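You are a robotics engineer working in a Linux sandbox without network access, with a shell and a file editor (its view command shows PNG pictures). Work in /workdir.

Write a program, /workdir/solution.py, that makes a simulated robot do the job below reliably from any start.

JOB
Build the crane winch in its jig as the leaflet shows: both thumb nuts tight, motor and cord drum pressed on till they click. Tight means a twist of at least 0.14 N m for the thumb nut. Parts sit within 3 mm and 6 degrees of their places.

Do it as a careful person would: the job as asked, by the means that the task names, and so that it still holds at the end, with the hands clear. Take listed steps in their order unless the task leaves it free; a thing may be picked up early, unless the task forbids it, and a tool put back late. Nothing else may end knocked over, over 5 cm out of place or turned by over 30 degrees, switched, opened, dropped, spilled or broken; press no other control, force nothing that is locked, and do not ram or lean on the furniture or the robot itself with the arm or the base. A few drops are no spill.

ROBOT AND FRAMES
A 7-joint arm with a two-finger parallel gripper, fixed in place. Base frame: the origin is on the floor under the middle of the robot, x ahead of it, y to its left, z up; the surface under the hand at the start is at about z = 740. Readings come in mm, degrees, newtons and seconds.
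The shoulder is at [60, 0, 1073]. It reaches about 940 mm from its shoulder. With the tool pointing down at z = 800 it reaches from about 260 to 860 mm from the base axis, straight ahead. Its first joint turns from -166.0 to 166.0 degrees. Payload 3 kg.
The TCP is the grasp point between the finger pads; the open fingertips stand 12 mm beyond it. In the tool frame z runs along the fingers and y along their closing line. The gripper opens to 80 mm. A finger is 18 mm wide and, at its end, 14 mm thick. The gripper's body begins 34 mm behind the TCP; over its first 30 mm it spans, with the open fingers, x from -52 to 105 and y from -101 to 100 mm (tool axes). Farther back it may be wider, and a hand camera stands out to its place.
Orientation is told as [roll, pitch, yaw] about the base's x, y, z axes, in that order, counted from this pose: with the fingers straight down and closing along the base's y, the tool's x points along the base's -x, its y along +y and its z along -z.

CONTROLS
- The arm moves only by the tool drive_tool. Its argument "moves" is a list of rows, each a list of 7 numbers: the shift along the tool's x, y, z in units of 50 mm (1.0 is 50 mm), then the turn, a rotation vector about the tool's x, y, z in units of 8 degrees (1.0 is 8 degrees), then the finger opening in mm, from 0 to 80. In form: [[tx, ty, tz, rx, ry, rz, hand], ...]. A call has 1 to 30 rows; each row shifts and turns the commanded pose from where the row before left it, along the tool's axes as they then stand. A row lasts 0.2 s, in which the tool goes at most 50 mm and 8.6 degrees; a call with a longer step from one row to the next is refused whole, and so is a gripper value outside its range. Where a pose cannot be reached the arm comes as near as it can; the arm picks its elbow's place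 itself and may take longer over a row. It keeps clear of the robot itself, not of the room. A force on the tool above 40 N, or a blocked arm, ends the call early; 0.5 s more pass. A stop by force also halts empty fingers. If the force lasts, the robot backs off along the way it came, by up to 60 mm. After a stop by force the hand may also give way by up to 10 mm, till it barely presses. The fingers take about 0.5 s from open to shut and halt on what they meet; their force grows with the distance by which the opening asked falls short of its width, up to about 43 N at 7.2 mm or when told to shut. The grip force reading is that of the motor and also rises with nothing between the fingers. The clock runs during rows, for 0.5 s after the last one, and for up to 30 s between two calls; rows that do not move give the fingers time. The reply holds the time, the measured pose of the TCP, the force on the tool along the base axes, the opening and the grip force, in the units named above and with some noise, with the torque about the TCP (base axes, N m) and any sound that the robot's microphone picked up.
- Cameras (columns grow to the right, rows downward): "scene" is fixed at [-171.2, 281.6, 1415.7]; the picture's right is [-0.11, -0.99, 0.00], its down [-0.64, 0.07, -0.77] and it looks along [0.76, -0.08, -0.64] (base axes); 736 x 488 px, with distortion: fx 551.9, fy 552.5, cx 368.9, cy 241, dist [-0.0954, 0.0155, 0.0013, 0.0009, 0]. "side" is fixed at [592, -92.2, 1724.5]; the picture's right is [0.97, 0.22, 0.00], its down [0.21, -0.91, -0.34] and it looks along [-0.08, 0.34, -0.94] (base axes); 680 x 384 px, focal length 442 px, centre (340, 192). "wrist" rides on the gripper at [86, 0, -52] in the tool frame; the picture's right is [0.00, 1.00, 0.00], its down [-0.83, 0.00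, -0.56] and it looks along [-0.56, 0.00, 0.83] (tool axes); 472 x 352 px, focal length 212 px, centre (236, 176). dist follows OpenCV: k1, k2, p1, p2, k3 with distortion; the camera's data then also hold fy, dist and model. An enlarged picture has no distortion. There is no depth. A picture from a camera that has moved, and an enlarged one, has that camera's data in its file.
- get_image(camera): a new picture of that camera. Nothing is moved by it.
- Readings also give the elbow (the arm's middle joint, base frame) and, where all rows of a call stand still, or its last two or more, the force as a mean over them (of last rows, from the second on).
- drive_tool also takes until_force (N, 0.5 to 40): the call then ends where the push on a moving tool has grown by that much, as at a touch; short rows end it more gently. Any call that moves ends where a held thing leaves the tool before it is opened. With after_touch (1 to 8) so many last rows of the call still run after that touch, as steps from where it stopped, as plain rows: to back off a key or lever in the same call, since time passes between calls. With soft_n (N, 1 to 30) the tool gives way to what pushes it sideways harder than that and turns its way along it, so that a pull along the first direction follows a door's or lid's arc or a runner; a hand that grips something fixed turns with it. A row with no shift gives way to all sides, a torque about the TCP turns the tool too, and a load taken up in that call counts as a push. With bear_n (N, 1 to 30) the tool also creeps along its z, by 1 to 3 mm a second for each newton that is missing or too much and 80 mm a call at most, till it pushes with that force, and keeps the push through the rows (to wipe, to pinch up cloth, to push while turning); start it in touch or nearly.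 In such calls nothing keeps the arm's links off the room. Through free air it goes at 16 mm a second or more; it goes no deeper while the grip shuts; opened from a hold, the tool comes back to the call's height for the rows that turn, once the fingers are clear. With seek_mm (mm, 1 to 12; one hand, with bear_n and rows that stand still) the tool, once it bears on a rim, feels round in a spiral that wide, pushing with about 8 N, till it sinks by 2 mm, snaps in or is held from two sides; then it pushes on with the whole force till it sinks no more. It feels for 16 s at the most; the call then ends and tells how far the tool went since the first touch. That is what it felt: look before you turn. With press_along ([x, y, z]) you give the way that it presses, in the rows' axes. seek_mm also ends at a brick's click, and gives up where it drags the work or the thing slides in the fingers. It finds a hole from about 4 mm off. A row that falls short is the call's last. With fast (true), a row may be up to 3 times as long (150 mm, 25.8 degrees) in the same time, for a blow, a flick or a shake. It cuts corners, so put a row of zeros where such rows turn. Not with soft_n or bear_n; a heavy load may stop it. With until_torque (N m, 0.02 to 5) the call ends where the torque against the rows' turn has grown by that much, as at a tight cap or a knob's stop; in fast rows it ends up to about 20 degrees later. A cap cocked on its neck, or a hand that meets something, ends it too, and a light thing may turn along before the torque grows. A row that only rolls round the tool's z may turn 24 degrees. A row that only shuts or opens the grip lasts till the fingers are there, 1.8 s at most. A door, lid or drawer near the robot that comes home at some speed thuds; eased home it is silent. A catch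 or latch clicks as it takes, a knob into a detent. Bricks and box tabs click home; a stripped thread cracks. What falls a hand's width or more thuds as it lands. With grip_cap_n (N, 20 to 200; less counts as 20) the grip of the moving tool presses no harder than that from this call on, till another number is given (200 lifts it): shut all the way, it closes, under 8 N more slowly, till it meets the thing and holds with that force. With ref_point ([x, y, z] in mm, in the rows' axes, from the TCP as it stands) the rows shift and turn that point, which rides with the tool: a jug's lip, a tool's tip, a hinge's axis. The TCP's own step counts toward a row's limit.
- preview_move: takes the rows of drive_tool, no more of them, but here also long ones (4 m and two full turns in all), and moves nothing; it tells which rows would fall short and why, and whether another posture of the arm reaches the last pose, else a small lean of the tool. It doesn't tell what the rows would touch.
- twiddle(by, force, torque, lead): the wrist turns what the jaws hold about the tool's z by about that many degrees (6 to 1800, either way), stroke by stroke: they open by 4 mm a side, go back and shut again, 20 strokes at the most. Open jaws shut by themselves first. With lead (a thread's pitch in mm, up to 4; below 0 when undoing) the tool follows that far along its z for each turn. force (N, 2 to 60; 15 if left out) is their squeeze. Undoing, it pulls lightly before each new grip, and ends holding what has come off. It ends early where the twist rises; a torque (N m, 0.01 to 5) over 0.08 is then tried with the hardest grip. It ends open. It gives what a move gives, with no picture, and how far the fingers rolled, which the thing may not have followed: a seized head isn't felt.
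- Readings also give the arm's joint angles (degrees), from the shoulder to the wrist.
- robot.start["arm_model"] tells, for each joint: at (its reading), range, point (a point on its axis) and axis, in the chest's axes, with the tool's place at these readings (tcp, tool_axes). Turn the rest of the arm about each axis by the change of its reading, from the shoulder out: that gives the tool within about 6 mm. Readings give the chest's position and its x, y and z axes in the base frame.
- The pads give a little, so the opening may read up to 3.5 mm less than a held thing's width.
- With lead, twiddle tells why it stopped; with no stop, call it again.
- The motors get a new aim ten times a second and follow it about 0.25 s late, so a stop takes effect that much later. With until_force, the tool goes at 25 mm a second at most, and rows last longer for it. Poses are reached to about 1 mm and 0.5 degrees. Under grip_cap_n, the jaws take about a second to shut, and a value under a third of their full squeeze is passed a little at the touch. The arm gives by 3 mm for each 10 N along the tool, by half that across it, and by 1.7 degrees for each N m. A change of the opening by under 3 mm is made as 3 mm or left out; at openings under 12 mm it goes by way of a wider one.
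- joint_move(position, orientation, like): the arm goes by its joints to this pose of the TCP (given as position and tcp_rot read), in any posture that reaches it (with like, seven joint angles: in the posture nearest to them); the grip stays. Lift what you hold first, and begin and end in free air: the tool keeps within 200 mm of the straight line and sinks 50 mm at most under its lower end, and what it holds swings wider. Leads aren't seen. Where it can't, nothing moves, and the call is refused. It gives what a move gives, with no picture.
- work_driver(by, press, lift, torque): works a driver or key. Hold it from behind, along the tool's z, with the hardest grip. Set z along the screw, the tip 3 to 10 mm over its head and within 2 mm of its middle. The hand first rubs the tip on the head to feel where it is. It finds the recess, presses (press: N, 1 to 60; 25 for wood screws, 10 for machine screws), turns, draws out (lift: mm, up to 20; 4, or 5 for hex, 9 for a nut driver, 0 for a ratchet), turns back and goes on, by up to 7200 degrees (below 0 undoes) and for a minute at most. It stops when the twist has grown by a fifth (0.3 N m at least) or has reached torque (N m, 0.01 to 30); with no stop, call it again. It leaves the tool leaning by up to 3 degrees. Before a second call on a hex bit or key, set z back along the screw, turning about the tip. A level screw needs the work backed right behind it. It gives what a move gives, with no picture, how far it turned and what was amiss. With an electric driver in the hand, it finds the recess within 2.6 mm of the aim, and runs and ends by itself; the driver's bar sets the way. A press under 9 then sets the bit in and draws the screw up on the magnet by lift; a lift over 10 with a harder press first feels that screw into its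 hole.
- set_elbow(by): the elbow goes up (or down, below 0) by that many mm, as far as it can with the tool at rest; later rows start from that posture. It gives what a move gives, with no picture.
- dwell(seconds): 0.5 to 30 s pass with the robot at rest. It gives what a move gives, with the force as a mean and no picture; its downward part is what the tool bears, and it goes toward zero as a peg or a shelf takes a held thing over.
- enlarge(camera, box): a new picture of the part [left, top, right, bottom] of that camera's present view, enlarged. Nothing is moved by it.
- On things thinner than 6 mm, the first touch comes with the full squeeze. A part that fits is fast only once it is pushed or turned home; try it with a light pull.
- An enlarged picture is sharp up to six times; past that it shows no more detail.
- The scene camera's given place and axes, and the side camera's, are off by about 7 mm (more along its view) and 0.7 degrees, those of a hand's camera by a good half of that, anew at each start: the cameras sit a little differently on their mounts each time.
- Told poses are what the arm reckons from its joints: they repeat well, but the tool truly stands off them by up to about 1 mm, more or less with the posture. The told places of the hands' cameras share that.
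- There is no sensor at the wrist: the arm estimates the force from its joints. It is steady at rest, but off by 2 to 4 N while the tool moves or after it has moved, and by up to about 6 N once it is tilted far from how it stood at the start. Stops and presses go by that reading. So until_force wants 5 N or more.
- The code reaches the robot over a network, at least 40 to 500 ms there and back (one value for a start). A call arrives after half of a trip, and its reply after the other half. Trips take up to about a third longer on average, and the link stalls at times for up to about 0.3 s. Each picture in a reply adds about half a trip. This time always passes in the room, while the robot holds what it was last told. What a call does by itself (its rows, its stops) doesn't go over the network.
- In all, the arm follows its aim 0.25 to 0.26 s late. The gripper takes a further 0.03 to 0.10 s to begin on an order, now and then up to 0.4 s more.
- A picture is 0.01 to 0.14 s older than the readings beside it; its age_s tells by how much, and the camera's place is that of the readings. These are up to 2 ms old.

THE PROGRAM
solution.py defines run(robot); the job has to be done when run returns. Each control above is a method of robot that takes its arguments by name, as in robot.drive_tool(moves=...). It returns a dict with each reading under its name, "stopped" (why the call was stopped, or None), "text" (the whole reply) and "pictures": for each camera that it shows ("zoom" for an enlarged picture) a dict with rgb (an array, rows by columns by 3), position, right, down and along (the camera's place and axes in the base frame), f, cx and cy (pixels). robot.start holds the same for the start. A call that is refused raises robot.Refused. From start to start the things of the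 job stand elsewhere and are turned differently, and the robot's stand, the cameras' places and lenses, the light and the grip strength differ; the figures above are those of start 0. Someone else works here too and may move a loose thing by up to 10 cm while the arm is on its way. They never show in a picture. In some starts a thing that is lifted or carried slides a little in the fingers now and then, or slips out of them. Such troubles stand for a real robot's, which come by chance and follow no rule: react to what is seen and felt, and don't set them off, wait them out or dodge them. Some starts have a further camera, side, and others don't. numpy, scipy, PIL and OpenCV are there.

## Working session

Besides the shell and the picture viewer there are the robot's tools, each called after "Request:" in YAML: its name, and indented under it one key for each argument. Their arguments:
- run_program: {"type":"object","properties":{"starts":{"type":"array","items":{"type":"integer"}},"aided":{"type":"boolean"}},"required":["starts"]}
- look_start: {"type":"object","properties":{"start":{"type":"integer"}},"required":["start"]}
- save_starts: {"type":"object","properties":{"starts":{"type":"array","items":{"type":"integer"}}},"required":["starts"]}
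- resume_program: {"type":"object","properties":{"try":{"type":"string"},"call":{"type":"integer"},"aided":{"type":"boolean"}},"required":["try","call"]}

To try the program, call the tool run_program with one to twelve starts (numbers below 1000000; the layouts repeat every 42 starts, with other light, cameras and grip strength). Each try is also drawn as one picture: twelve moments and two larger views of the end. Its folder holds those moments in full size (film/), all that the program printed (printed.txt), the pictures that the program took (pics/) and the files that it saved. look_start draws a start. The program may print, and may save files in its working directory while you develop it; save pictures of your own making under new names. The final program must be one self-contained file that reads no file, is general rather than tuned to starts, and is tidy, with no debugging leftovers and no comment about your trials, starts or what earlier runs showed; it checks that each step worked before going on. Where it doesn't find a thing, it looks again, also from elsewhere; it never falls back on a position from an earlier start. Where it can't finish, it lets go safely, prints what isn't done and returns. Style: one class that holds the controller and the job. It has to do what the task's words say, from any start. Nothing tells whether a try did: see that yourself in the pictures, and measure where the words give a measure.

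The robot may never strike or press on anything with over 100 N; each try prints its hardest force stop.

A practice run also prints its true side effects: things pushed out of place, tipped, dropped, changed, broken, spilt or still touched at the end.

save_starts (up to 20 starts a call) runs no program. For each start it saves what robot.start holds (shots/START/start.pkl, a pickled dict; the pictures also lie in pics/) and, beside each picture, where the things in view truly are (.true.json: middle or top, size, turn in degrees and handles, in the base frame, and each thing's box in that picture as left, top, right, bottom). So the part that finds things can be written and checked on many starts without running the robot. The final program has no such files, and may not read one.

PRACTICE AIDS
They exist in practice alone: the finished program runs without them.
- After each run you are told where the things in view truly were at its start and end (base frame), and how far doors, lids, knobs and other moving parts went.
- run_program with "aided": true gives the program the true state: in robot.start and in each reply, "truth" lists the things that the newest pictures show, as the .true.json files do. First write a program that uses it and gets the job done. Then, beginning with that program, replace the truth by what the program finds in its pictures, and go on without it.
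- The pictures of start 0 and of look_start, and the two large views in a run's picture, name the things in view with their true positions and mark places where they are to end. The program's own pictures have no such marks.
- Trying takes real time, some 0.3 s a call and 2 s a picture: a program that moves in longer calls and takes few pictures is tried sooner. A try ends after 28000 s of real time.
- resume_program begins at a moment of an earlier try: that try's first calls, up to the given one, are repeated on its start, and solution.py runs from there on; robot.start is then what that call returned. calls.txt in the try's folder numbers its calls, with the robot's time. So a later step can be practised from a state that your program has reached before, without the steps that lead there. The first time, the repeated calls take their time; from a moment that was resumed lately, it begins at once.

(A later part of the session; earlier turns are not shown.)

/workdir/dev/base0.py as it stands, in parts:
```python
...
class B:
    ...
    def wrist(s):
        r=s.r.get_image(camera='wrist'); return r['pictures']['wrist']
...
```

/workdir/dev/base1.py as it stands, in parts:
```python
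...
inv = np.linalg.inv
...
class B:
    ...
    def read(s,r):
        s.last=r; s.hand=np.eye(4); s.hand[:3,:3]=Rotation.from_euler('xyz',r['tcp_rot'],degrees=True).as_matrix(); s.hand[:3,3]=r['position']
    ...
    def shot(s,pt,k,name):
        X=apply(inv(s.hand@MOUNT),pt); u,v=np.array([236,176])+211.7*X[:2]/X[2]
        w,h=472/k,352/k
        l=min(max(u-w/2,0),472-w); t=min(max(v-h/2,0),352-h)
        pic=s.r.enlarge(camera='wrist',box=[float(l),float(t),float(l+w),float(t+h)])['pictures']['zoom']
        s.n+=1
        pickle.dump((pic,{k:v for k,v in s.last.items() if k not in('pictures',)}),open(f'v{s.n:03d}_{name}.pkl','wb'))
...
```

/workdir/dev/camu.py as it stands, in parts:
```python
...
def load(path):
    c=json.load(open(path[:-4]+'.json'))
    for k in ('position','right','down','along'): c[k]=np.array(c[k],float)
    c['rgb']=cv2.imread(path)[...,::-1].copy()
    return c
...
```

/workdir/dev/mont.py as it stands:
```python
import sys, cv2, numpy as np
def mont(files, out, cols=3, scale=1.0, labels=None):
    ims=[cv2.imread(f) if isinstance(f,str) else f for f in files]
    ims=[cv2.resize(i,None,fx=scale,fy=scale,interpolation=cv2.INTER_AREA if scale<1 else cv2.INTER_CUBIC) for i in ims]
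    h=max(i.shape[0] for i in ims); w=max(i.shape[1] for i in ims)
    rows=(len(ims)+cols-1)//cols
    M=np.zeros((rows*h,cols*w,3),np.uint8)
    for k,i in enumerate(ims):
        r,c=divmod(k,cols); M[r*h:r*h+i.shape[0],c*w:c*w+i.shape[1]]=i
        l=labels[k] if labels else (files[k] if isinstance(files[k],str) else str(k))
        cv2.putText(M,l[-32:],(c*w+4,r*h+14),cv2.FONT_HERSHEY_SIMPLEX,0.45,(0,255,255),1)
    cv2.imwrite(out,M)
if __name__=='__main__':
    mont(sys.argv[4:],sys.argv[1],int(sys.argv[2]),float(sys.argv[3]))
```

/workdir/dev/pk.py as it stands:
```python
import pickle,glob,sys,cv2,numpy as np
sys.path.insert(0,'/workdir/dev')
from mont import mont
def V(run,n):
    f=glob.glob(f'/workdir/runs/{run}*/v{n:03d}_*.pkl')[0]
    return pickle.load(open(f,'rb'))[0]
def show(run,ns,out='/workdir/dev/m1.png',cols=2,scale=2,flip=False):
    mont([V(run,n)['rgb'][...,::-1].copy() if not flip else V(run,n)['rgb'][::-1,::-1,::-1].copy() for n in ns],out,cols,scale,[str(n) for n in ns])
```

View /workdir/dev/m1.png

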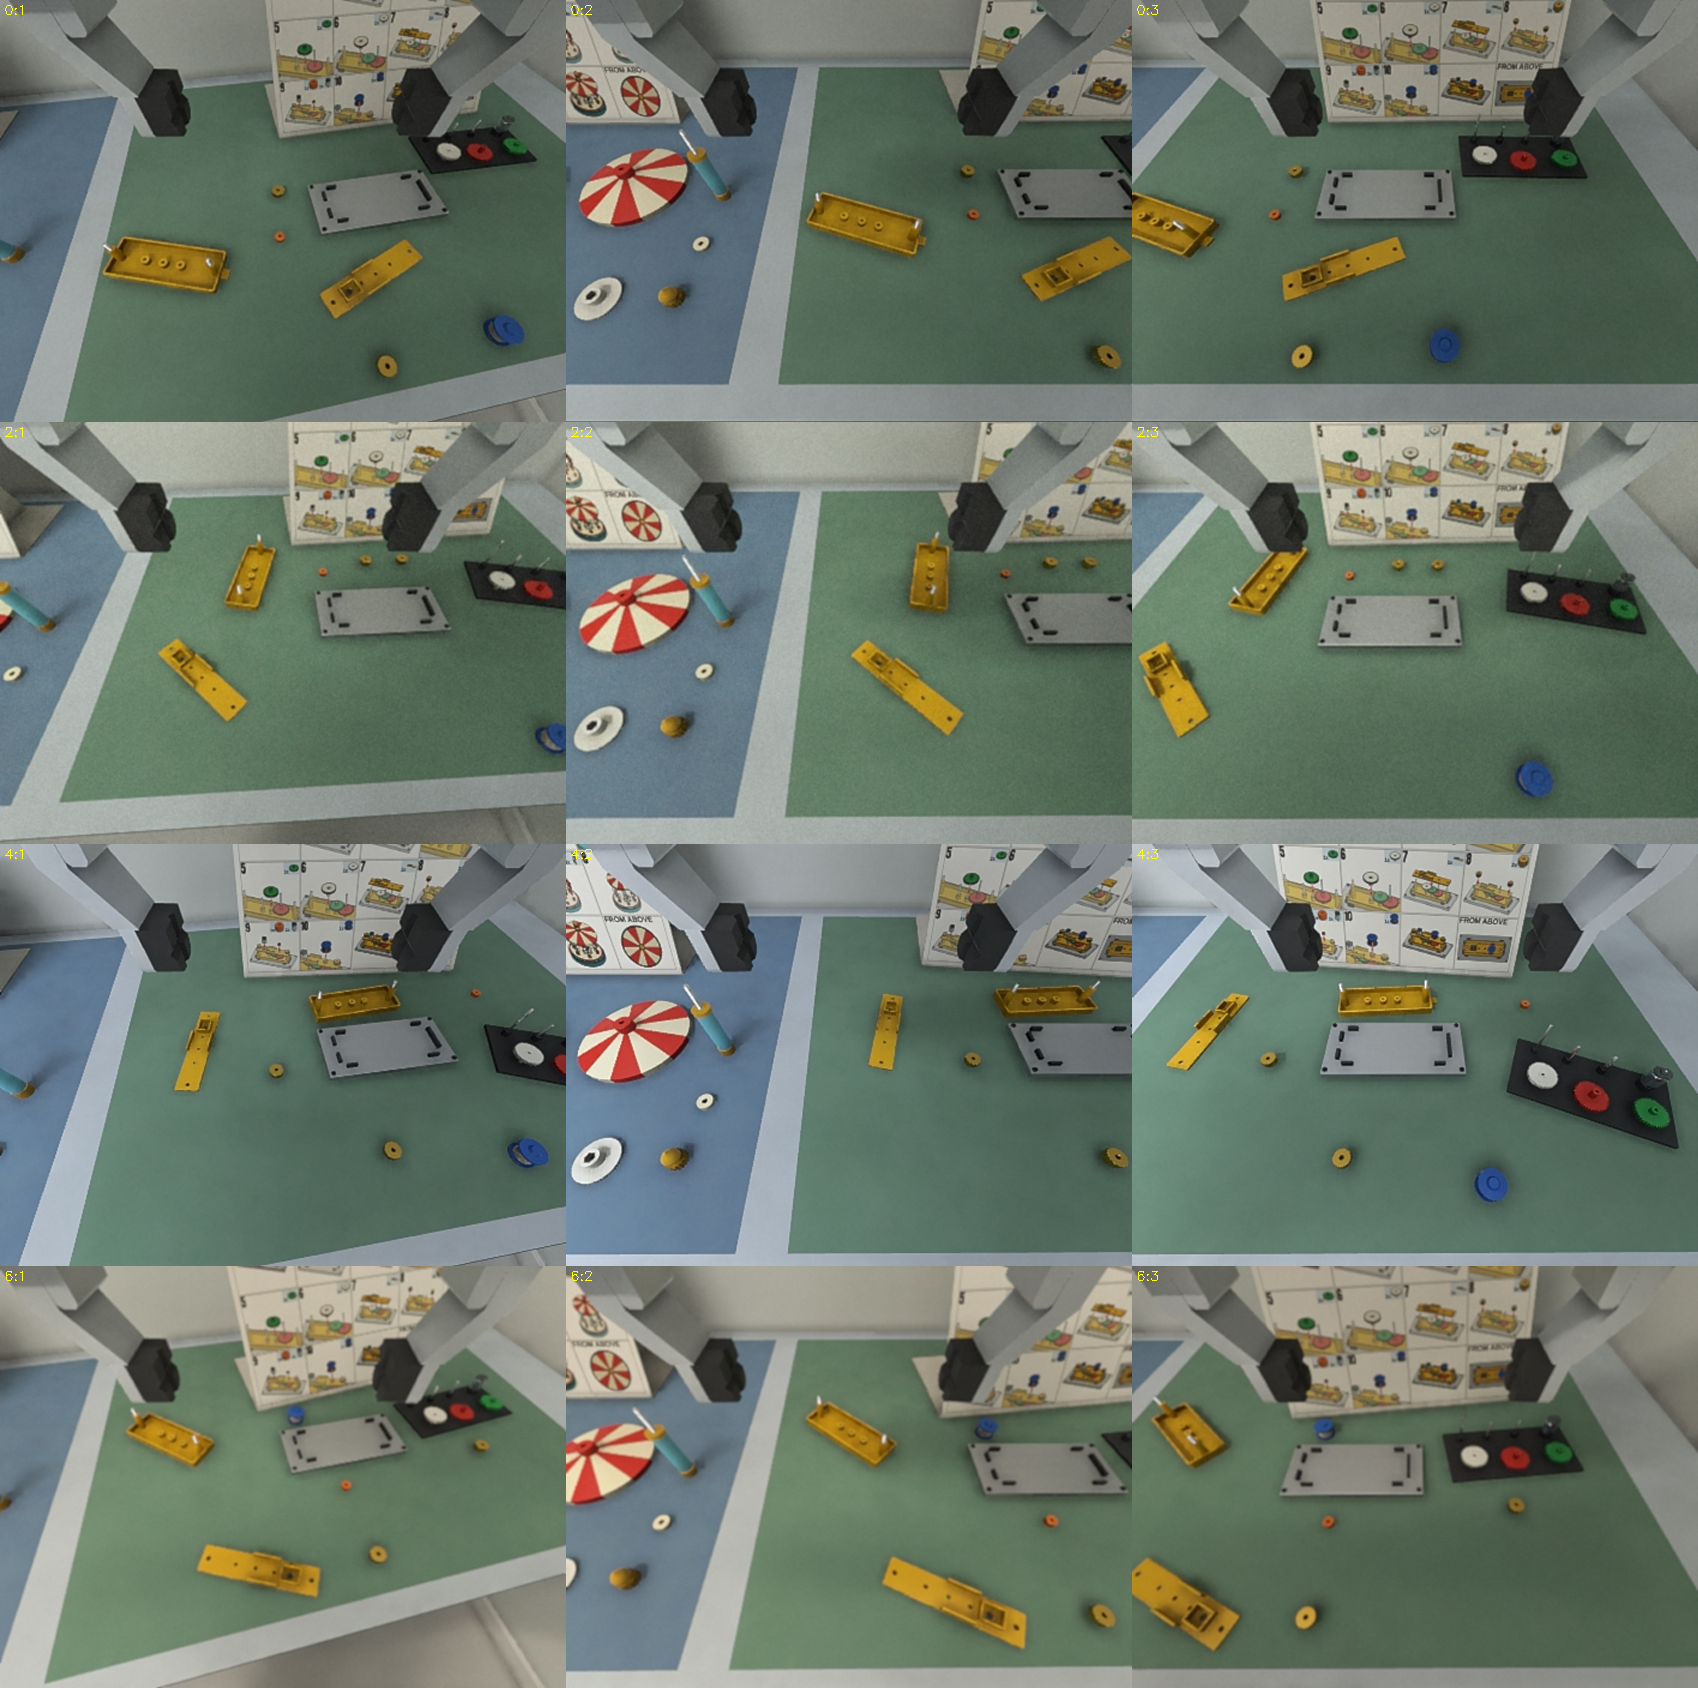

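```bash
cd /workdir && python -c "
import pickle,numpy as np
P=pickle.load(open('dev/P4.pkl','rb')); print(' '.join(f'{k}={v:.2f}' for k,v in P.items()))
s=pickle.load(open('shots/0/start.pkl','rb')); print(s.keys()); 
import json
print(s['arm_model']); print(s['text'][:600]); print({k:(v if k!='rgb' else v.shape) for k,v in s['pictures']['scene'].items()})
"; grep -v '^go\|^pics' runs/008_start4/printed.txt | head; ls runs/008_start4
```

```text
L=99.72 W=45.79 H=12.00 h=6.88 yi=28.66 yo=34.10 xa=56.26 xb=72.27 xi=76.85 xo=82.33 ya=8.07 yb=24.02 yc=20.02 jx=329.89 jy=517.49 jz=748.36 ja=-0.07 c0=2.09 c1=-1.90 c2=4.57 c3=0.10 c4=-0.14 c5=-0.10 cL=76.24 cW=28.06 ch=12.37 ct=2.58 cf=2.77 tabx=86.07 taby=6.52 tabz=3.67 b0=-20.08 b1=3.98 b2=30.08 br=5.81 bh=11.10 hr=2.02 px=67.13 pr=5.58 ph=32.05 sr=2.55 sh=45.15 cx=89.21 cy=535.18 cz=739.10 ca=-26.92 bL=76.17 bW=17.18 bt=3.00 ra=-25.92 rb=9.93 ri=14.64 rh=12.27 m=-40.60 ma=10.72 mb=8.17 mt=1.76 mh=12.98 bpx=67.12 bpr=2.81 h0=-19.95 h1=4.14 h2=30.15 bhr=2.26 mr=4.12 bx=91.18 by=356.46 bz=738.94 ba=17.33 dr=15.03 d1=2.48 dc=10.68 d2=16.15 d3=19.40 dk=7.15 dt=5.02 d4=23.43 dx=303.27 dy=378.42 dz=739.00 spr=7.01 sph=7.51 sphr=2.25 spx=261.19 spy=285.86 spz=739.00 nc=6.45 n1=4.59 nr=9.85 n2=13.38 nh=2.85 nx=387.00 ny=294.76 nz=739.00 tL=99.54 tW=47.68 tH=5.40 wx=-65.22 rx=-0.04 gx=65.06 gy=-19.81 wR=17.47 rR=19.01 gR=17.03 w0=19.61 w1=24.94 r0=6.98 r1=13.00 g0=12.98 g1=18.98 hub=4.48 gt=24.98 s0=-75.25 s1=-30.13 s2=15.00 sy=30.52 sbr=5.87 sbh=15.80 shr=1.98 lt=63.38 st=40.46 mx=68.10 my=27.39 mbr=9.78 mbh=15.86 mA=6.68 mB=7.60 mT=41.09 mk=4.93 mT2=43.31 mT3=44.43 tx=573.31 ty=575.41 tz=739.00 ta=12.06
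dict_keys(['stopped', 'text', 't', 'position', 'tcp_rot', 'force', 'torque', 'width', 'gripper_force', 'joint angles', 'elbow', 'chest position', 'chest axes', 'pictures', 'arm_model'])
{'at': [12.71, -23.11, 1.54, 151.38, 0.79, 51.78, 13.6], 'range': [[-164.0, 164.0], [-99.0, 99.0], [-164.0, 164.0], [6.0, 174.0], [-164.0, 164.0], [-33.0, 179.0], [-209.0, 119.0]], 'point': [[60.0, 0.0, 0.0], [60.0, 0.0, 0.0], [-61.0, -27.3, 290.6], [12.5, -8.4, 323.0], [354.9, 75.9, 149.9], [354.9, 75.9, 149.9], [440.3, 96.6, 42.8]], 'axis': [[0.0, 0.0, 1.0], [-0.2201, 0.9755, 0.0], [-0.3828, -0.0864, 0.9198], [-0.2441, 0.9697, -0.0105], [0.7629, 0.1853, -0.6194], [-0.2358, 0.9718, 0.0003], [-0.0009, 0.0001, -1.0]], 'slides': [False, False, False, False, False, False, False], 'tcp': [440.2, 96.6, -57.2], 'tool_axes': [[-1.0, -0.0005, 0.0009], [-0.0006, 1.0, 0.0001], [-0.0009, 0.0001, -1.0]]}
t: 0.0
position: [440.1, 96.6, 1015.8]
tcp_rot: [0.0, 0.1, 0.0]
force: [0.0, 0.0, 0.0]
torque: [0.0, 0.0, 0.0]
width: 80.0
gripper_force: 0.0
joint angles: [12.7, -23.1, 1.5, 151.4, 0.8, 51.8, 13.6]
elbow: [13.0, -8.0, 1396.0]
chest position: [0.0, 0.0, 1072.9]
chest axes: [[1.0, 0.0, 0.0], [0.0, 1.0, 0.0], [0.0, 0.0, 1.0]]
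{'position': array([-171.2,  281.6, 1415.7]), 'right': array([-0.1063, -0.9943,  0.    ]), 'down': array([-0.6359,  0.068 , -0.7688]), 'along': array([ 0.7644, -0.0818, -0.6395]), 'f': 551.9, 'cx': 368.9, 'cy': 241.0, 'fy': 552.5, 'dist': array([-0.0954,  0.0155,  0.0013,  0.0009,  0.    ]), 'model': 'radial', 'age_s': 0.11, 'rgb': (488, 736, 3)}
[496.87291171 325.40343044 740.        ] 36.68046892281888
taken
[-0.1  0.1 -0.1] [-86.23  -0.12  51.5 ]
[-0.1  0.1  0. ] [-86.23  -0.12  51.4 ]
calls.txt
film
film.png
pics
printed.txt
solution.py
v001_o.pkl
v002_o.pkl
v003_o.pkl
```

```bash
cd /workdir && python -c "
import sys; sys.path.insert(0,'dev')
from pk import *
show('007',[35,37,39,42,44,46,48,50,52,54,56,58],cols=4,scale=0.9,flip=True)
"
```

```text
(no output)
```

View /workdir/dev/m1.png

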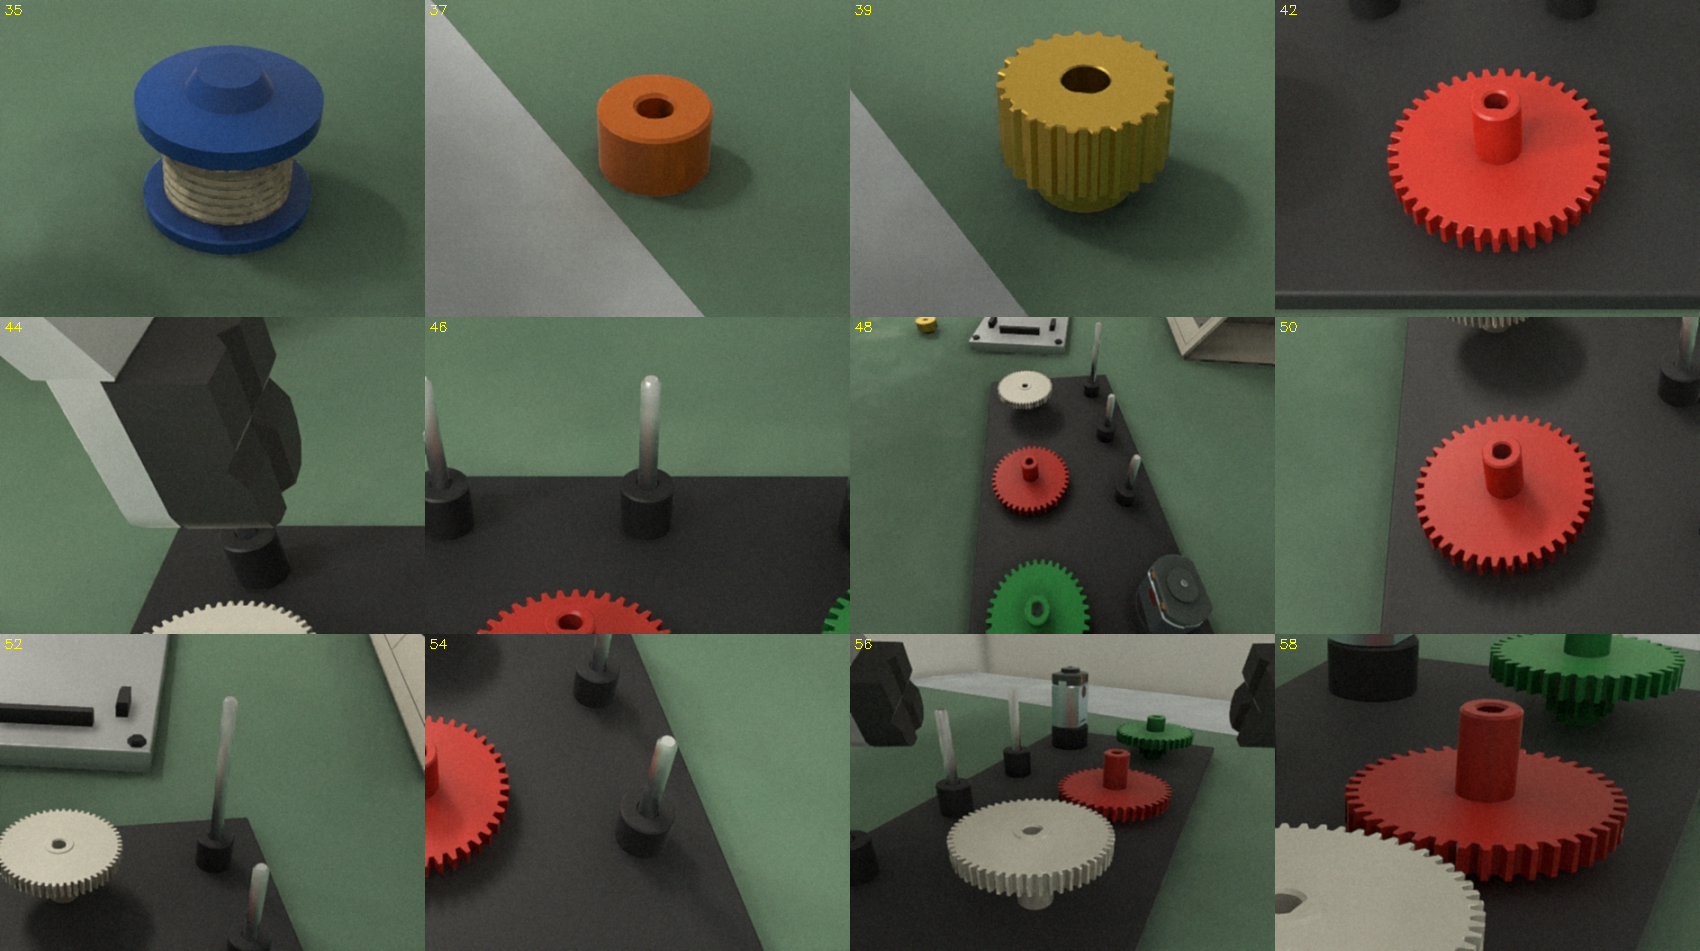

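```bash
mkdir -p /workdir/src && cd /workdir/src && cat > a_geo.py <<'EOF'
"""Builds the crane winch in its jig.

Parts are spotted by colour, measured by fitting their edges in the wrist camera's pictures,
and set in place by touch. Lengths are in mm, angles in degrees, poses are 4 x 4 matrices.
The hand's frame has its origin at the TCP, z up the fingers and y along their closing line;
the wrist camera looks along its x.
"""
from collections import namedtuple
from itertools import product

import cv2
import numpy as np
from numpy.linalg import inv, norm
from scipy.spatial.transform import Rotation

Box = namedtuple("Box", "x0 x1 y0 y1 z0 z1 edges", defaults=["tbv"])
Rod = namedtuple("Rod", "x y r z0 z1 edges", defaults=["tbv"])
Picture = namedtuple("Picture", "camera f centre image hand width")


def twist(v):
    """The pose made of a shift v[:3] and a rotation vector v[3:]."""
    pose = np.eye(4)
    pose[:3, :3] = Rotation.from_rotvec(np.radians(v[3:6])).as_matrix()
    pose[:3, 3] = v[:3]
    return pose


def untwist(pose):
    return np.r_[pose[:3, 3], np.degrees(Rotation.from_matrix(pose[:3, :3]).as_rotvec())]


def frame(x=0.0, y=0.0, z=0.0, yaw=0.0):
    return twist([x, y, z, 0.0, 0.0, yaw])


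def lean(pitch, roll=0.0):
    return twist([0.0, 0.0, 0.0, roll, pitch, 0.0])


def raised(pose, by):
    return frame(z=by) @ pose


def apply(pose, points):
    return np.asarray(points, float) @ pose[:3, :3].T + pose[:3, 3]


def wrap(angle):
    return (angle + 180) % 360 - 180


def yaw_of(pose):
    return np.degrees(np.arctan2(pose[1, 0] - pose[0, 1], pose[0, 0] + pose[1, 1]))


def tilt_of(pose):
    return np.degrees(np.arccos(np.clip(pose[2, 2], -1, 1)))


def ring(x, y, r, z):
    return Rod(x, y, r, z, z, "t")


def outline(shape, step, eye=None):
    """Points and directions along the top (t), bottom (b) and upright (v) edges of a shape."""
    points, along = [], []

    def line(a, b):
        a, b = np.array(a, float), np.array(b, float)
        length = norm(b - a)
        trim = min(0.2, 2.0 / length)
        s = np.linspace(trim, 1 - trim, int(min(length / step, 40)) + 2)
        points.append(a + s[:, None] * (b - a))
        along.append(np.tile((b - a) / length, (len(s), 1)))

    for s in shape:
        levels = [z for z, key in ((s.z1, "t"), (s.z0, "b")) if key in s.edges or eye is None]
        if isinstance(s, Box):
            corners = [(s.x0, s.y0), (s.x1, s.y0), (s.x1, s.y1), (s.x0, s.y1)]
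            for a, b in zip(corners, corners[1:] + corners[:1]):
                for z in levels:
                    line((*a, z), (*b, z))
                if "v" in s.edges:
                    line((*a, s.z0), (*a, s.z1))
            continue
        a = np.linspace(0, 2 * np.pi, int(np.clip(2 * np.pi * s.r / step, 12, 120)), endpoint=False)
        for z in levels:
            points.append(np.c_[s.x + s.r * np.cos(a), s.y + s.r * np.sin(a), np.full(len(a), z)])
            along.append(np.c_[-np.sin(a), np.cos(a), np.zeros(len(a))])
        if "v" not in s.edges:
            continue
        sides = np.arange(4) * np.pi / 2
        if eye is not None:
            dx, dy = eye[0] - s.x, eye[1] - s.y
            if np.hypot(dx, dy) < 2 * s.r:
                continue
            sides = np.arctan2(dy, dx) + np.array([-1, 1]) * np.arccos(s.r / np.hypot(dx, dy))
        for b in sides:
            foot = (s.x + s.r * np.cos(b), s.y + s.r * np.sin(b))
            line((*foot, s.z0), (*foot, s.z1))
    return np.vstack(points), np.vstack(along)


def hidden(shape, eye, points, grow):
    """Tells which points the shape, grown by so many mm, hides from the eye."""
    ray = eye - points
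    ray[np.abs(ray) < 1e-9] = 1e-9
    out = np.zeros(len(points), bool)
    for s in shape:
        if s.z1 == s.z0:
            continue
        slabs = [(2, s.z0, s.z1)]
        near, far = np.zeros(len(points)), np.ones(len(points))
        if isinstance(s, Box):
            slabs += [(0, s.x0, s.x1), (1, s.y0, s.y1)]
        else:
            o = points[:, :2] - (s.x, s.y)
            a, b = (ray[:, :2] ** 2).sum(1), (o * ray[:, :2]).sum(1)
            root = np.sqrt(np.maximum(b * b - a * ((o ** 2).sum(1) - (s.r + grow) ** 2), 0))
            near, far = np.maximum(near, (-b - root) / a), np.minimum(far, (-b + root) / a)
        for k, low, high in slabs:
            t0, t1 = (low - grow - points[:, k]) / ray[:, k], (high + grow - points[:, k]) / ray[:, k]
            near, far = np.maximum(near, np.minimum(t0, t1)), np.minimum(far, np.maximum(t0, t1))
        out |= near < far
    return out


def distance(shape, points):
    """How far the nearest point is from the shape; below zero where it is inside."""
    nearest = np.inf
    for s in shape:
        up = np.abs(points[:, 2] - (s.z0 + s.z1) / 2) - (s.z1 - s.z0) / 2
        if isinstance(s, Box):
            out = np.c_[np.abs(points[:, 0] - (s.x0 + s.x1) / 2) - (s.x1 - s.x0) / 2,
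                        np.abs(points[:, 1] - (s.y0 + s.y1) / 2) - (s.y1 - s.y0) / 2, up]
        else:
            out = np.c_[np.hypot(points[:, 0] - s.x, points[:, 1] - s.y) - s.r, up]
        gaps = norm(np.maximum(out, 0), axis=1) + np.minimum(out.max(1), 0)
        nearest = min(nearest, gaps.min(initial=np.inf))
    return nearest


def mirrored(*boxes):
    """The boxes and their mirror images across y = 0."""
    return [b for box in boxes for b in (box, box._replace(y0=-box.y1, y1=-box.y0))]


def fingers(width, bulge=0.0):
    half = width / 2
    return mirrored(Box(-9, 9, half - bulge, half + 14.5, -12, 9), Box(-10.5, 10.5, half + 1, half + 27, 8, 40))


def shaft(length):
    return [Rod(0, 0, 2, 0.7, length - 0.7), Rod(0, 0, 1.3, 0, length, "t")]


def gear(root, tip, z0, z1, *pinion):
    return [Rod(0, 0, tip, z0, z1, "tb"), ring(0, 0, root, z1), Rod(0, 0, 4.5, 0, 19.8),
            ring(0, 0, 2.25, 19.8), *pinion]


EOF
cat > b_parts.py <<'EOF'
# The hand without its fingers: palm, connector, camera and wrist.
PALM = [Box(-26, 26, -101, 101, 34, 100), Box(22, 52, -22, 22, 42, 100), Box(-110, -74, -20, 20, 40, 90),
        Box(-90, 0, -25, 25, 60, 100), Rod(0, 0, 60, 100, 330)]
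MOUNT = frame(-86.38, 0, 51.0) @ lean(-34.22) @ frame(yaw=90) @ lean(0, 180)
VIEW = np.array([472, 352])
FOCUS = 211.7
SHOULDER = np.array([60.0, 0.0, 1073.0])
TOOL_AXES = np.array([-1, 1, -1, -1, 1, -1])
TABLE = 740.0

BOSSES = (-20, 4, 30)
STUDS = (-67, 67)
SOCKET = -40.6
SHAPES = {
    "jig": [Box(-99.8, 99.8, -45.8, 45.8, 0, 10, "t"), Box(76.9, 82.3, -20, 20, 10, 17),
            *mirrored(Box(56.2, 72.2, 28.7, 34.1, 10, 17), Box(-72.2, -56.2, 28.7, 34.1, 10, 17),
                      Box(-82.3, -76.9, 8, 24, 10, 17))],
    "tray": [Box(-99.7, 99.7, -47.8, 47.8, 0, 6, "tb"), Rod(68, 27.5, 9.8, 6, 16.4),
             *(Rod(x, 30.5, 5.9, 6, 16.4) for x in (-75, -30, 15))],
    "case": [Box(-76.1, 76.1, -28, 28, 0, 3.2, "b"), Box(-73.6, 73.6, -25.5, 25.5, 0, 3.2, "t"),
             *mirrored(Box(-76.1, 76.1, 25.5, 28, 0, 13, "t")),
             Box(-76.1, -73.6, -28, 28, 0, 13, "t"), Box(73.6, 76.1, -28, 28, 0, 13, "t"),
             Box(-86, -76.1, -6.5, 6.5, 0, 4.2),
             *(s for x in BOSSES for s in (Rod(x, 0, 5.8, 3.2, 11.8), ring(x, 0, 2.1, 11.8))),
             *(s for x in STUDS for s in (Rod(x, 0, 5.6, 3.2, 32.7), Rod(x, 0, 2.5, 32.7, 45.8, "tv")))],
    "bridge": [Box(-76.1, 76.1, -17.1, 17.1, 0, 3, "tb"), ring(SOCKET, 0, 4.1, 3),
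               *mirrored(Box(-26, 10, 14.6, 17.1, 3, 12.3, "tv"), Box(-51.3, -29.9, 8.2, 10, 3, 13, "tb")),
               Box(-53.1, -51.3, -10, 10, 3, 13), Box(-29.9, -28.1, -10, 10, 3, 13),
               *(ring(x, 0, 2.25, 3) for x in BOSSES), *(ring(x, 0, 2.8, 3) for x in STUDS)],
    "left shaft": shaft(35),
    "middle shaft": shaft(35),
    "long shaft": shaft(58),
    "red gear": gear(18.2, 20.3, 1.6, 7.6),
    "green gear": gear(16.2, 18.3, 7.6, 13.6, Rod(0, 0, 7.2, 1.6, 7.6, "v")),
    "white gear": gear(16.6, 18.1, 14.2, 19.5, Rod(0, 0, 7.2, 7.6, 13.6, "v")),
    "left nut": [Rod(0, 0, 6.4, 0, 5.1, "bv"), Rod(0, 0, 9.85, 5.1, 14), ring(0, 0, 2.85, 14)],
    "motor": [Box(-6.7, 6.7, -7.6, 7.6, 8, 33.7), Box(-10, 10, -3, 3, 8, 33.7, ""),
              Rod(0, 0, 4.9, 33.7, 35.9, "t"), ring(0, 0, 1, 37), Rod(0, 0, 3.5, 0, 8, "v")],
    "spacer": [Rod(0, 0, 7, 0, 8), ring(0, 0, 2.25, 8)],
    "drum": [Rod(0, 0, 15, 0, 3), Rod(0, 0, 10.7, 3, 16.8, "bv"), Rod(0, 0, 15, 16.8, 20),
             ring(0, 0, 7.1, 20), Rod(0, 0, 5, 20, 24, "t")],
    "leaflet": [Box(-210, 210, 0, 4, 0, 297)],
}
SHAPES["right nut"] = SHAPES["left nut"]
CLOUDS = {name: outline(shape, 4)[0] for name, shape in SHAPES.items()}
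CLOUDS["leaflet"] = np.array([(x, 0, z) for x in np.linspace(-215, 215, 44) for z in np.linspace(0, 300, 31)])
LEAFLET_LEAN = 27

# Colours as log(R/G), log(B/G) and log brightness, all relative to the green mat.
MAT_TINT = (-0.22, -0.19)
COLOURS = {"mat": (0, 0, 0), "yellow": (0.5, -1.3, 0.2), "brass": (0.42, -0.66, 0.2), "orange": (0.8, -0.6, 0.1),
           "red": (1.4, 0, -0.2), "green": (-0.7, -0.5, -0.2), "blue": (-0.29, 0.73, -0.2),
           "grey": (0.24, 0.15, 0.3), "black": (0.24, 0.15, -1.07)}

# How things look on the mat: colour, half length, half width, height of what is seen.
LOOKS = {"jig": ("grey", 100, 46, 8), "tray": ("black", 100, 48, 5), "case": ("yellow", 77, 29, 8),
         "bridge": ("yellow", 76, 17, 3), "drum": ("blue", 15, 15, 15), "spacer": ("orange", 6, 6, 5),
         "left nut": ("brass", 9, 9, 10), "right nut": ("brass", 9, 9, 10)}

TRAY_SLOTS = {"left shaft": frame(15, 30.5, 6), "middle shaft": frame(-30, 30.5, 6),
              "long shaft": frame(-75, 30.5, 6), "red gear": frame(0, -20, 6), "green gear": frame(65, -20, 6),
              "white gear": frame(-65, -20, 6), "motor": frame(68, 27.5, 8)}


EOF
cat > d_vision.py <<'EOF'
    # ------------------------------------------------------------------ pictures

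    def picture(self, points=None):
        """A wrist picture, enlarged about these points where some are given."""
        low, size = np.zeros(2), VIEW * 1.0
        if points is not None:
            seen = apply(inv(self.hand @ MOUNT @ self.mount_error), points)
            uv = np.clip(VIEW / 2 + FOCUS * seen[:, :2] / np.maximum(seen[:, 2:], 10), 0, VIEW)
            size = VIEW * np.clip(((np.ptp(uv, axis=0) + 30) / VIEW).max(), 1 / 5, 1)
            low = np.clip((uv.min(0) + uv.max(0) - size) / 2, 0, VIEW - size)
        reply = self.robot.enlarge(camera="wrist", box=[float(v) for v in (*low, *(low + size))])
        return self.develop(reply["pictures"]["zoom"])

    def develop(self, shot):
        camera = np.eye(4)
        camera[:3, :3] = Rotation.from_matrix(np.c_[shot["right"], shot["down"], shot["along"]]).as_matrix()
        camera[:3, 3] = shot["position"]
        image = cv2.GaussianBlur(shot["rgb"].astype(np.float32), (0, 0), 0.8)
        return Picture(camera, shot["f"], np.array([shot["cx"], shot["cy"]]) - 0.5, image,
                       camera @ inv(MOUNT), self.width)

    def project(self, picture, points):
        seen = apply(inv(picture.camera @ self.mount_error), points)
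        return picture.centre + picture.f * seen[:, :2] / np.maximum(seen[:, 2:], 1)

    def points_of(self, name):
        return apply(self.pose[name], CLOUDS[name])

    # ------------------------------------------------------------------ spotting things by colour

    def labels(self, picture, blanked=()):
        """For each pixel the number of the nearest colour; 255 on the fingers and on blanked things."""
        log = np.log(picture.image + 4)
        tint = np.dstack([log[..., 0] - log[..., 1], log[..., 2] - log[..., 1], log.mean(2)])
        mat = np.array([*MAT_TINT, 0])
        for reach in (0.14, 0.08):
            near = norm(tint[..., :2] - mat[:2], axis=2) < reach
            if near.sum() > 500:
                mat = np.median(tint[near], axis=0)
        gaps = [(((tint - mat - colour) * (1, 1, 0.2)) ** 2).sum(2) for colour in COLOURS.values()]
        labels = np.argmin(gaps, axis=0).astype(np.uint8)
        blanks = [self.points_of(name) for name in blanked]
        if picture.width is not None:
            blanks += [apply(picture.hand, outline([box], 5)[0]) for box in fingers(picture.width, 4)]
        for points in blanks:
            hull = cv2.convexHull(np.clip(self.project(picture, points), -1e4, 1e4).astype(np.int32))
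            cv2.fillConvexPoly(labels, hull, 255)
            cv2.polylines(labels, [hull], True, 255, 3)
        return labels

    def chart(self, picture, labels, plane, cell=2.0, cells=500):
        """The labels as they lie in a plane, in a square of cells about the plane's origin."""
        ticks = (np.arange(cells) - cells / 2) * cell
        grid = np.stack([*np.meshgrid(ticks, ticks), np.zeros((cells, cells))], -1).reshape(-1, 3)
        uv = np.clip(self.project(picture, apply(plane, grid)), -10, 1e4).astype(np.float32)
        return cv2.remap(labels, uv.reshape(cells, cells, 2), None, cv2.INTER_NEAREST, borderValue=255)

    @staticmethod
    def mat_in(chart):
        """The largest patch of the mat's colour."""
        patches = cv2.morphologyEx((chart == 0).astype(np.uint8), cv2.MORPH_OPEN, np.ones((3, 3)))
        count, numbers, stats, _ = cv2.connectedComponentsWithStats(patches, connectivity=4)
        return numbers == 1 + stats[1:, cv2.CC_STAT_AREA].argmax() if count > 1 else patches > 0

    def spots(self, name, picture, blanked=()):
        """Places where a patch of the thing's colour and size lies on the mat, as (score, pose)."""
        colour, length, breadth, height = LOOKS[name]
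        chart = self.chart(picture, self.labels(picture, blanked), raised(self.floor, height))
        match = np.float32(chart == list(COLOURS).index(colour))
        inner = match - 0.5 * np.float32(chart == 0)
        outer = np.float32(chart == 0) + 0.6 * np.float32(chart == 255) - match
        gap = 2 + height / 2
        x, y = np.meshgrid(*[2.0 * np.arange(-(length + 30) // 2, (length + 30) // 2 + 1)] * 2)
        yaws = np.arange(0, 180, 4) if length > breadth else [0]
        scores = []
        for yaw in np.radians(yaws):
            u, v = x * np.cos(yaw) + y * np.sin(yaw), y * np.cos(yaw) - x * np.sin(yaw)
            out = np.maximum(abs(u) - length, abs(v) - breadth) if length > breadth else np.hypot(x, y) - length
            body, border = np.float32(out < 0), np.float32((out > gap) & (out < gap + 8))
            scores.append(cv2.filter2D(inner, -1, body / body.sum()) + cv2.filter2D(outer, -1, border / border.sum()))
        best, turn, found = np.max(scores, axis=0), np.argmax(scores, axis=0), []
        while len(found) < 4 and best.max() > 1.15:
            row, column = np.unravel_index(best.argmax(), best.shape)
            place = frame(2 * column - len(best), 2 * row - len(best), 0, yaws[turn[row, column]])
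            found.append((float(best.max()), self.floor @ place))
            cv2.circle(best, (int(column), int(row)), int(length * 0.6 + 4), 0, -1)
        return found

    # ------------------------------------------------------------------ measuring things by their edges

    def edges(self, picture, body, others, pivot):
        """The body's visible edge points: pixels, normals, and how they move with body and camera."""
        camera = picture.camera @ self.mount_error
        eye, points, ahead = camera[:3, 3], [], []
        for shape, pose in body:
            step = 5 * norm(pose[:3, 3] - eye) / picture.f
            p, along = outline(shape, step, apply(inv(pose), eye))
            points.append(apply(pose, p))
            ahead.append(apply(pose, p + 0.01 * along))
        points, ahead = np.vstack(points), np.vstack(ahead)
        uv = self.project(picture, points)
        tangent = self.project(picture, ahead) - uv
        seen = apply(inv(camera), points)
        scale = picture.f / np.maximum(seen[:, 2], 1)
        keep = (uv > 4).all(1) & (uv < VIEW - 5).all(1) & (norm(tangent, axis=1) > 0.0025 * scale)
        screens = [(*b, -0.05) for b in body] + [(*o, 0.7) for o in others]
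        for shape, pose, grow in screens + [(fingers(picture.width, 2.5), picture.hand, 0.7)]:
            keep[keep] = ~hidden(shape, apply(inv(pose), eye), apply(inv(pose), points[keep]), grow)
        points, uv, tangent, seen, scale = (a[keep] for a in (points, uv, tangent, seen, scale))
        normal = tangent[:, ::-1] * (-1, 1) / norm(tangent, axis=1, keepdims=True)
        flow = scale[:, None, None] * np.dstack([np.tile(np.eye(2), (len(uv), 1, 1)), -seen[:, :2] / seen[:, 2:]])
        local = flow @ camera[:3, :3].T @ pivot[:3, :3]
        slope = np.dstack([local, np.radians(np.cross(apply(inv(pivot), points)[:, None], local)),
                           -flow, -np.radians(np.cross(seen[:, None], flow))])
        return uv, normal, slope, scale

    @staticmethod
    def edge_maps(image):
        """How clearly each pixel lies on an edge, for eight directions of the edge's normal."""
        gx, gy = (cv2.Sobel(image, -1, *order, scale=1 / 8) for order in ((1, 0), (0, 1)))
        xx, xy, yy = (gx * gx).sum(2), (gx * gy).sum(2), (gy * gy).sum(2)
        maps = []
        for a in np.arange(8) * np.pi / 8:
            power = np.float32(xx * np.cos(a) ** 2 + xy * np.sin(2 * a) + yy * np.sin(a) ** 2)
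            maps.append(power / (power + 25) * (power / (xx + yy + 1e-3)) ** 3)
        return maps

    def hunt(self, picture, uv, normal, slope, spread):
        """The shift within the spread that lays most edge points on edges, by annealed sampling."""
        chosen = self.random.permutation(len(uv))[:350]
        uv, normal, slope = uv[chosen], normal[chosen], slope[chosen, :, :6] * spread
        way = np.round(np.arctan2(normal[:, 1], normal[:, 0]) * 8 / np.pi).astype(int) % 8
        maps, travel = self.edge_maps(picture.image), np.sqrt((slope ** 2).sum(1).mean(0))
        tries = self.random.normal(size=(3000, 6))
        for blur in np.geomspace(max(travel.max() / 6, 1), 1, 5):
            field = np.array([cv2.GaussianBlur(m, (0, 0), blur) for m in maps])
            at = np.clip(np.rint(uv[..., None] + slope @ tries.T), 0, VIEW[:, None] - 1).astype(np.int16)
            scores = field[way[:, None], at[:, 1], at[:, 0]].mean(0) * (1 - 0.004 * (tries ** 2).sum(1))
            best = tries[np.argsort(-scores)[:100]]
            jitter = np.minimum(1.2 * blur / np.maximum(travel, 1e-6), 0.7)
            tries = np.vstack([best, np.repeat(best, 14, 0) + jitter * self.random.normal(size=(1400, 6))])
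        return best[0] * spread

    @staticmethod
    def nearest_edges(image, uv, normal, reach):
        """For each point the offset along its normal to the likeliest edge, and that edge's clarity."""
        steps = np.arange(-np.ceil(reach) - 2, np.ceil(reach) + 2.1, 0.5)
        profile = 0
        for aside in (-1.5, 0, 1.5):
            at = (uv + aside * normal[:, ::-1] * (1, -1))[:, None] + steps[:, None] * normal[:, None]
            profile += cv2.remap(image, np.float32(at), None, cv2.INTER_CUBIC, borderMode=cv2.BORDER_REPLICATE)
        slope = norm(profile[:, 2:] - profile[:, :-2], axis=2) / 3
        left, middle, right, steps = slope[:, :-2], slope[:, 1:-1], slope[:, 2:], steps[2:-2]
        merit = (middle > left) * (middle >= right) * np.sqrt(middle) * np.exp(-(steps / reach) ** 2)
        at = np.arange(len(uv)), merit.argmax(1)
        offset = steps[at[1]] + 0.25 * (left - right)[at] / np.minimum((left - 2 * middle + right)[at], -1e-6)
        return np.where(merit[at] > 0, offset, 0), (merit[at] > 0) * middle[at] ** 2 / (middle[at] ** 2 + 25)

    def fit(self, body, pictures, spread, pivot, others=(), mount_spread=(1e-4,) * 6):
        """Lays a body, a list of (shape, pose), on its edges in the pictures.

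        It may shift along and turn about the pivot's axes by about the spread; the camera may do
        so on its mount by the mount's spread. Returns the motion and the share of edges found.
        """
        spread = np.maximum(np.r_[spread, mount_spread], 1e-4)
        shift, mount = np.zeros(12), self.mount_error
        motion, support = np.eye(4), 0.0
        for reach in (None, 4, 3, 2, 1.5, 1.5):
            moved, views = [(shape, motion @ pose) for shape, pose in body], []
            for picture in pictures[-1:] if reach is None else pictures:
                uv, normal, slope, scale = self.edges(picture, moved, others, motion @ pivot)
                if len(uv) < 12:
                    continue
                if reach is None:
                    shift[:6] = self.hunt(picture, uv, normal, slope, spread[:6])
                    continue
                trust = min(1, 30 / len(uv)) / (0.09 + (0.12 * scale) ** 2)
                views.append((np.einsum("ni,nij->nj", normal, slope), trust,
                              *self.nearest_edges(picture.image, uv, normal, reach)))
            if reach is not None:
                if not views:
                    return np.eye(4), 0.0
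                slope, trust, offset, clarity = map(np.concatenate, zip(*views))
                step = np.zeros(12)
                for _ in range(6):
                    agree = clarity / (1 + ((offset - slope @ step) / (0.5 * reach)) ** 2) ** 2
                    weighted = slope.T * trust * agree
                    step = np.linalg.solve(weighted @ slope + np.diag(spread ** -2),
                                           weighted @ offset - shift / spread ** 2)
                shift += step
                support = float((clarity * (np.abs(offset - slope @ step) < 1)).mean())
            motion, self.mount_error = pivot @ twist(shift[:6]) @ inv(pivot), mount @ twist(shift[6:])
        return motion, support

EOF
cat > ../dev/off.py <<'EOF'
# offline harness
import sys,pickle,glob,json,time
sys.path.insert(0,'/workdir/dev')
from mont import mont
import os
src=''.join(open(f).read() for f in sorted(glob.glob('/workdir/src/[a-y]_*.py')))
if 'class WinchBuilder' not in src: src=src.replace('    # ------------------------------------------------------------------ pictures','class WinchBuilder:\n    #',1)
exec(compile(src,'winch','exec'))
def blank():
    w=WinchBuilder.__new__(WinchBuilder); w.mount_error=np.eye(4); w.pose={}; w.random=np.random.default_rng(0); w.width=80; w.held=None
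    return w
def LP(w,run,n):
    f=glob.glob(f'/workdir/runs/{run}/v{n:03d}_*.pkl')[0]
    p,r=pickle.load(open(f,'rb')); w.width=r['width']; return w.develop(p)
def overlay(w,pic,body,others=(),k=1.5):
    im=cv2.resize(np.clip(pic.image,0,255).astype('u1')[...,::-1],None,fx=k,fy=k,interpolation=cv2.INTER_CUBIC)
    uv,n,_,_=w.edges(pic,body,others,np.eye(4))
    if len(uv):
        off,cl=w.nearest_edges(pic.image,uv,n,1.5)
        for a,o,c in zip(uv,off,cl):
            cv2.circle(im,tuple(np.round(((a+.5)*k-.5)*16).astype(int)),13,(255,255,0) if abs(o)<1 and c>.4 else (255,0,255),-1,cv2.LINE_AA,4)
    return im[::-1,::-1].copy()
def truth(s):
    out={}
    for f in glob.glob(f'/workdir/shots/{s}/pics/*.true.json'):
        for t in json.load(open(f))['things']: out[(t['name'],tuple(t['centre']))]=t
    return list(out.values())
EOF
cd /workdir && cat > dev/t1.py <<'EOF'
from off import *
print(np.round(MOUNT,3))
for s in (0,2,3,4,6,11,14,15,17,19):
    w=blank(); ps=[LP(w,f'008_start{s}',n) for n in (1,2,3)]
    st=pickle.load(open(f'/workdir/shots/{s}/start.pkl','rb'))
    sc=w.develop(st['pictures']['scene'])._replace(width=None)
    ch=w.chart(sc,w.labels(sc),frame(z=740),10,300); m=w.mat_in(ch); r,c=np.nonzero(m); ctr=(np.array([c.mean(),r.mean()])-150)*10
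    w.floor=frame(*ctr,740,np.degrees(np.arctan2(ctr[1],ctr[0]-60))-68)
    t=time.time(); sp=w.spots('jig',ps[0]); t=time.time()-t
    J=sp[0][1]
    if abs(wrap(yaw_of(J)-yaw_of(w.floor)))>90: J=J@frame(yaw=180)
    t1=time.time(); M,q=w.fit([(SHAPES['jig'],J)],ps[:1],(5,5,0,0,0,3),J); J=M@J; t1=time.time()-t1
    print(s,'ctr in jig',np.round(apply(inv(J),[*ctr,740])),[round(x[0],2) for x in sp],np.round(untwist(J),1),round(q,2),round(t,1),round(t1,1))
    w.floor=J; w.pose['jig']=J
    T=truth(s)
    for name,tn in (('tray','red gear'),('case','winch case'),('bridge','bridge plate'),('drum','cord drum'),('spacer','spacer'),('left nut','thumb nut')):
        sp=sorted([x for p in ps[1:] for x in w.spots(name,p,['jig'])],key=lambda x:-x[0])
        tr=[np.array(t['centre'][:2]) for t in T if t['name']==tn]
        print('   ',name,[(round(a,2),round(min([norm(P[:2,3]-x) for x in tr],default=-1))) for a,P in sp])
EOF
cd dev && python t1.py
```

```text
[[  0.      0.827   0.562 -86.38 ]
 [  1.     -0.     -0.      0.   ]
 [  0.      0.562  -0.827  51.   ]
 [  0.      0.      0.      1.   ]]
0 ctr in jig [-60.  14.   0.] [1.94, 1.36] [596.6 197.9 740.   -0.   -0.  -45. ] 0.83 1.0 0.1
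    tray [(1.55, 15)]
    case [(1.87, 3), (1.58, 7), (1.22, 278), (1.21, 272)]
    bridge [(1.79, 6), (1.69, 4), (1.2, 274)]
    drum [(2.0, 5)]
    spacer [(1.96, 5), (1.94, 6)]
    left nut [(1.99, 5), (1.99, 5), (1.96, 5), (1.96, 8)]
2 ctr in jig [-41.  29.   0.] [1.95, 1.43, 1.2] [594.6 271.2 740.    0.   -0.  -44.9] 0.78 1.0 0.1
    tray [(1.6, 16)]
    case [(1.65, 9), (1.6, 13), (1.31, 212), (1.29, 216)]
    bridge [(1.83, 7), (1.83, 5)]
    drum [(2.0, 6)]
    spacer [(1.89, 5), (1.85, 4)]
    left nut [(2.0, 5), (2.0, 5), (1.91, 5), (1.91, 3)]
3 ctr in jig [-20.  25.   0.] [1.93, 1.17] [ 2.832e+02  5.104e+02  7.400e+02  0.000e+00  0.000e+00 -1.000e-01] 0.89 1.0 0.1
    tray [(1.65, 13), (1.59, 13)]
    case [(1.77, 9), (1.28, 379), (1.26, 379)]
    bridge [(1.84, 7), (1.7, 6), (1.15, 352)]
    drum [(1.99, 4), (1.63, 8)]
    spacer [(2.0, 7)]
    left nut [(1.98, 7), (1.98, 6), (1.83, 9), (1.8, 6)]
4 ctr in jig [-40.  31.  -0.] [1.93] [599.4 202.2 740.    0.   -0.  -44.8] 0.85 1.0 0.1
    tray [(1.64, 19)]
    case [(1.83, 3), (1.82, 3), (1.34, 279), (1.23, 279)]
    bridge [(1.74, 1), (1.65, 4)]
    drum [(2.0, 2)]
    spacer [(1.87, 0)]
    left nut [(1.99, 1), (1.97, 2), (1.94, 3), (1.9, 6)]
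6 ctr in jig [-17.  25.   0.] [1.94, 1.2, 1.2, 1.18] [628.6 238.5 740.    0.    0.  -44.9] 0.73 1.2 0.1
    tray [(1.55, 18)]
    case [(1.85, 8), (1.72, 11), (1.18, 278)]
    bridge [(1.66, 4), (1.47, 2), (1.19, 275)]
    drum [(1.67, 4), (1.65, 2)]
    spacer [(1.98, 2), (1.94, 6)]
    left nut [(1.97, 6), (1.96, 4), (1.96, 4), (1.28, 85)]
11 ctr in jig [ 1. 12.  0.] [1.91, 1.16] [698.6 159.8 740.    0.    0.  -44.7] 0.7 0.9 0.1
    tray [(1.57, 14), (1.49, 17)]
    case [(1.85, 11), (1.18, 236)]
    bridge [(1.66, 5), (1.21, 211)]
    drum []
    spacer [(1.86, 10), (1.83, 9)]
    left nut [(1.99, 7), (1.97, 5), (1.96, 8)]
14 ctr in jig [ 30. -25.   0.] [1.93, 1.29] [594.4 201.7 740.    0.    0.  -45.1] 0.76 1.0 0.1
    tray [(1.57, 18)]
    case [(1.88, 5), (1.87, 4), (1.25, 175), (1.19, 179)]
    bridge [(1.75, 2), (1.67, 4), (1.18, 160)]
    drum [(1.97, 3), (1.41, 8)]
    spacer [(1.78, 6), (1.71, 14)]
    left nut [(1.99, 3), (1.99, 4), (1.74, 1), (1.29, 114), (1.25, 132)]
15 ctr in jig [32. 21.  0.] [1.93, 1.26] [665.3 207.4 740.    0.    0.  -44.7] 0.82 0.9 0.1
    tray [(1.63, 18), (1.4, 19)]
    case [(1.89, 11), (1.25, 186)]
    bridge [(1.78, 5)]
    drum [(1.99, 5)]
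    spacer [(1.89, 8), (1.84, 8)]
    left nut [(1.99, 4), (1.98, 7), (1.97, 6), (1.96, 5), (1.15, 674)]
17 ctr in jig [ 9. 24.  0.] [1.94, 1.2] [562.2 309.3 740.    0.    0.  -44.7] 0.78 0.9 0.1
    tray [(1.6, 21)]
    case [(1.84, 2), (1.71, 5), (1.28, 265), (1.26, 269)]
    bridge [(1.82, 2), (1.76, 1), (1.16, 254)]
    drum []
    spacer [(1.91, 2), (1.76, 6)]
    left nut [(2.0, 2), (1.99, 4), (1.98, 1), (1.87, 5)]
19 ctr in jig [-30.  -3.   0.] [1.93, 1.32] [ 3.316e+02  5.174e+02  7.400e+02  0.000e+00 -0.000e+00  4.000e-01] 0.76 1.0 0.1
    tray [(1.62, 21)]
    case [(1.86, 1), (1.83, 2), (1.22, 189), (1.22, 190)]
    bridge [(1.7, 3), (1.66, 1), (1.15, 180)]
    drum [(1.85, 5), (1.47, 15)]
    spacer [(2.0, 2)]
    left nut [(1.97, 2), (1.97, 3), (1.75, 2), (1.35, 200), (1.3, 172), (1.26, 704)]
```

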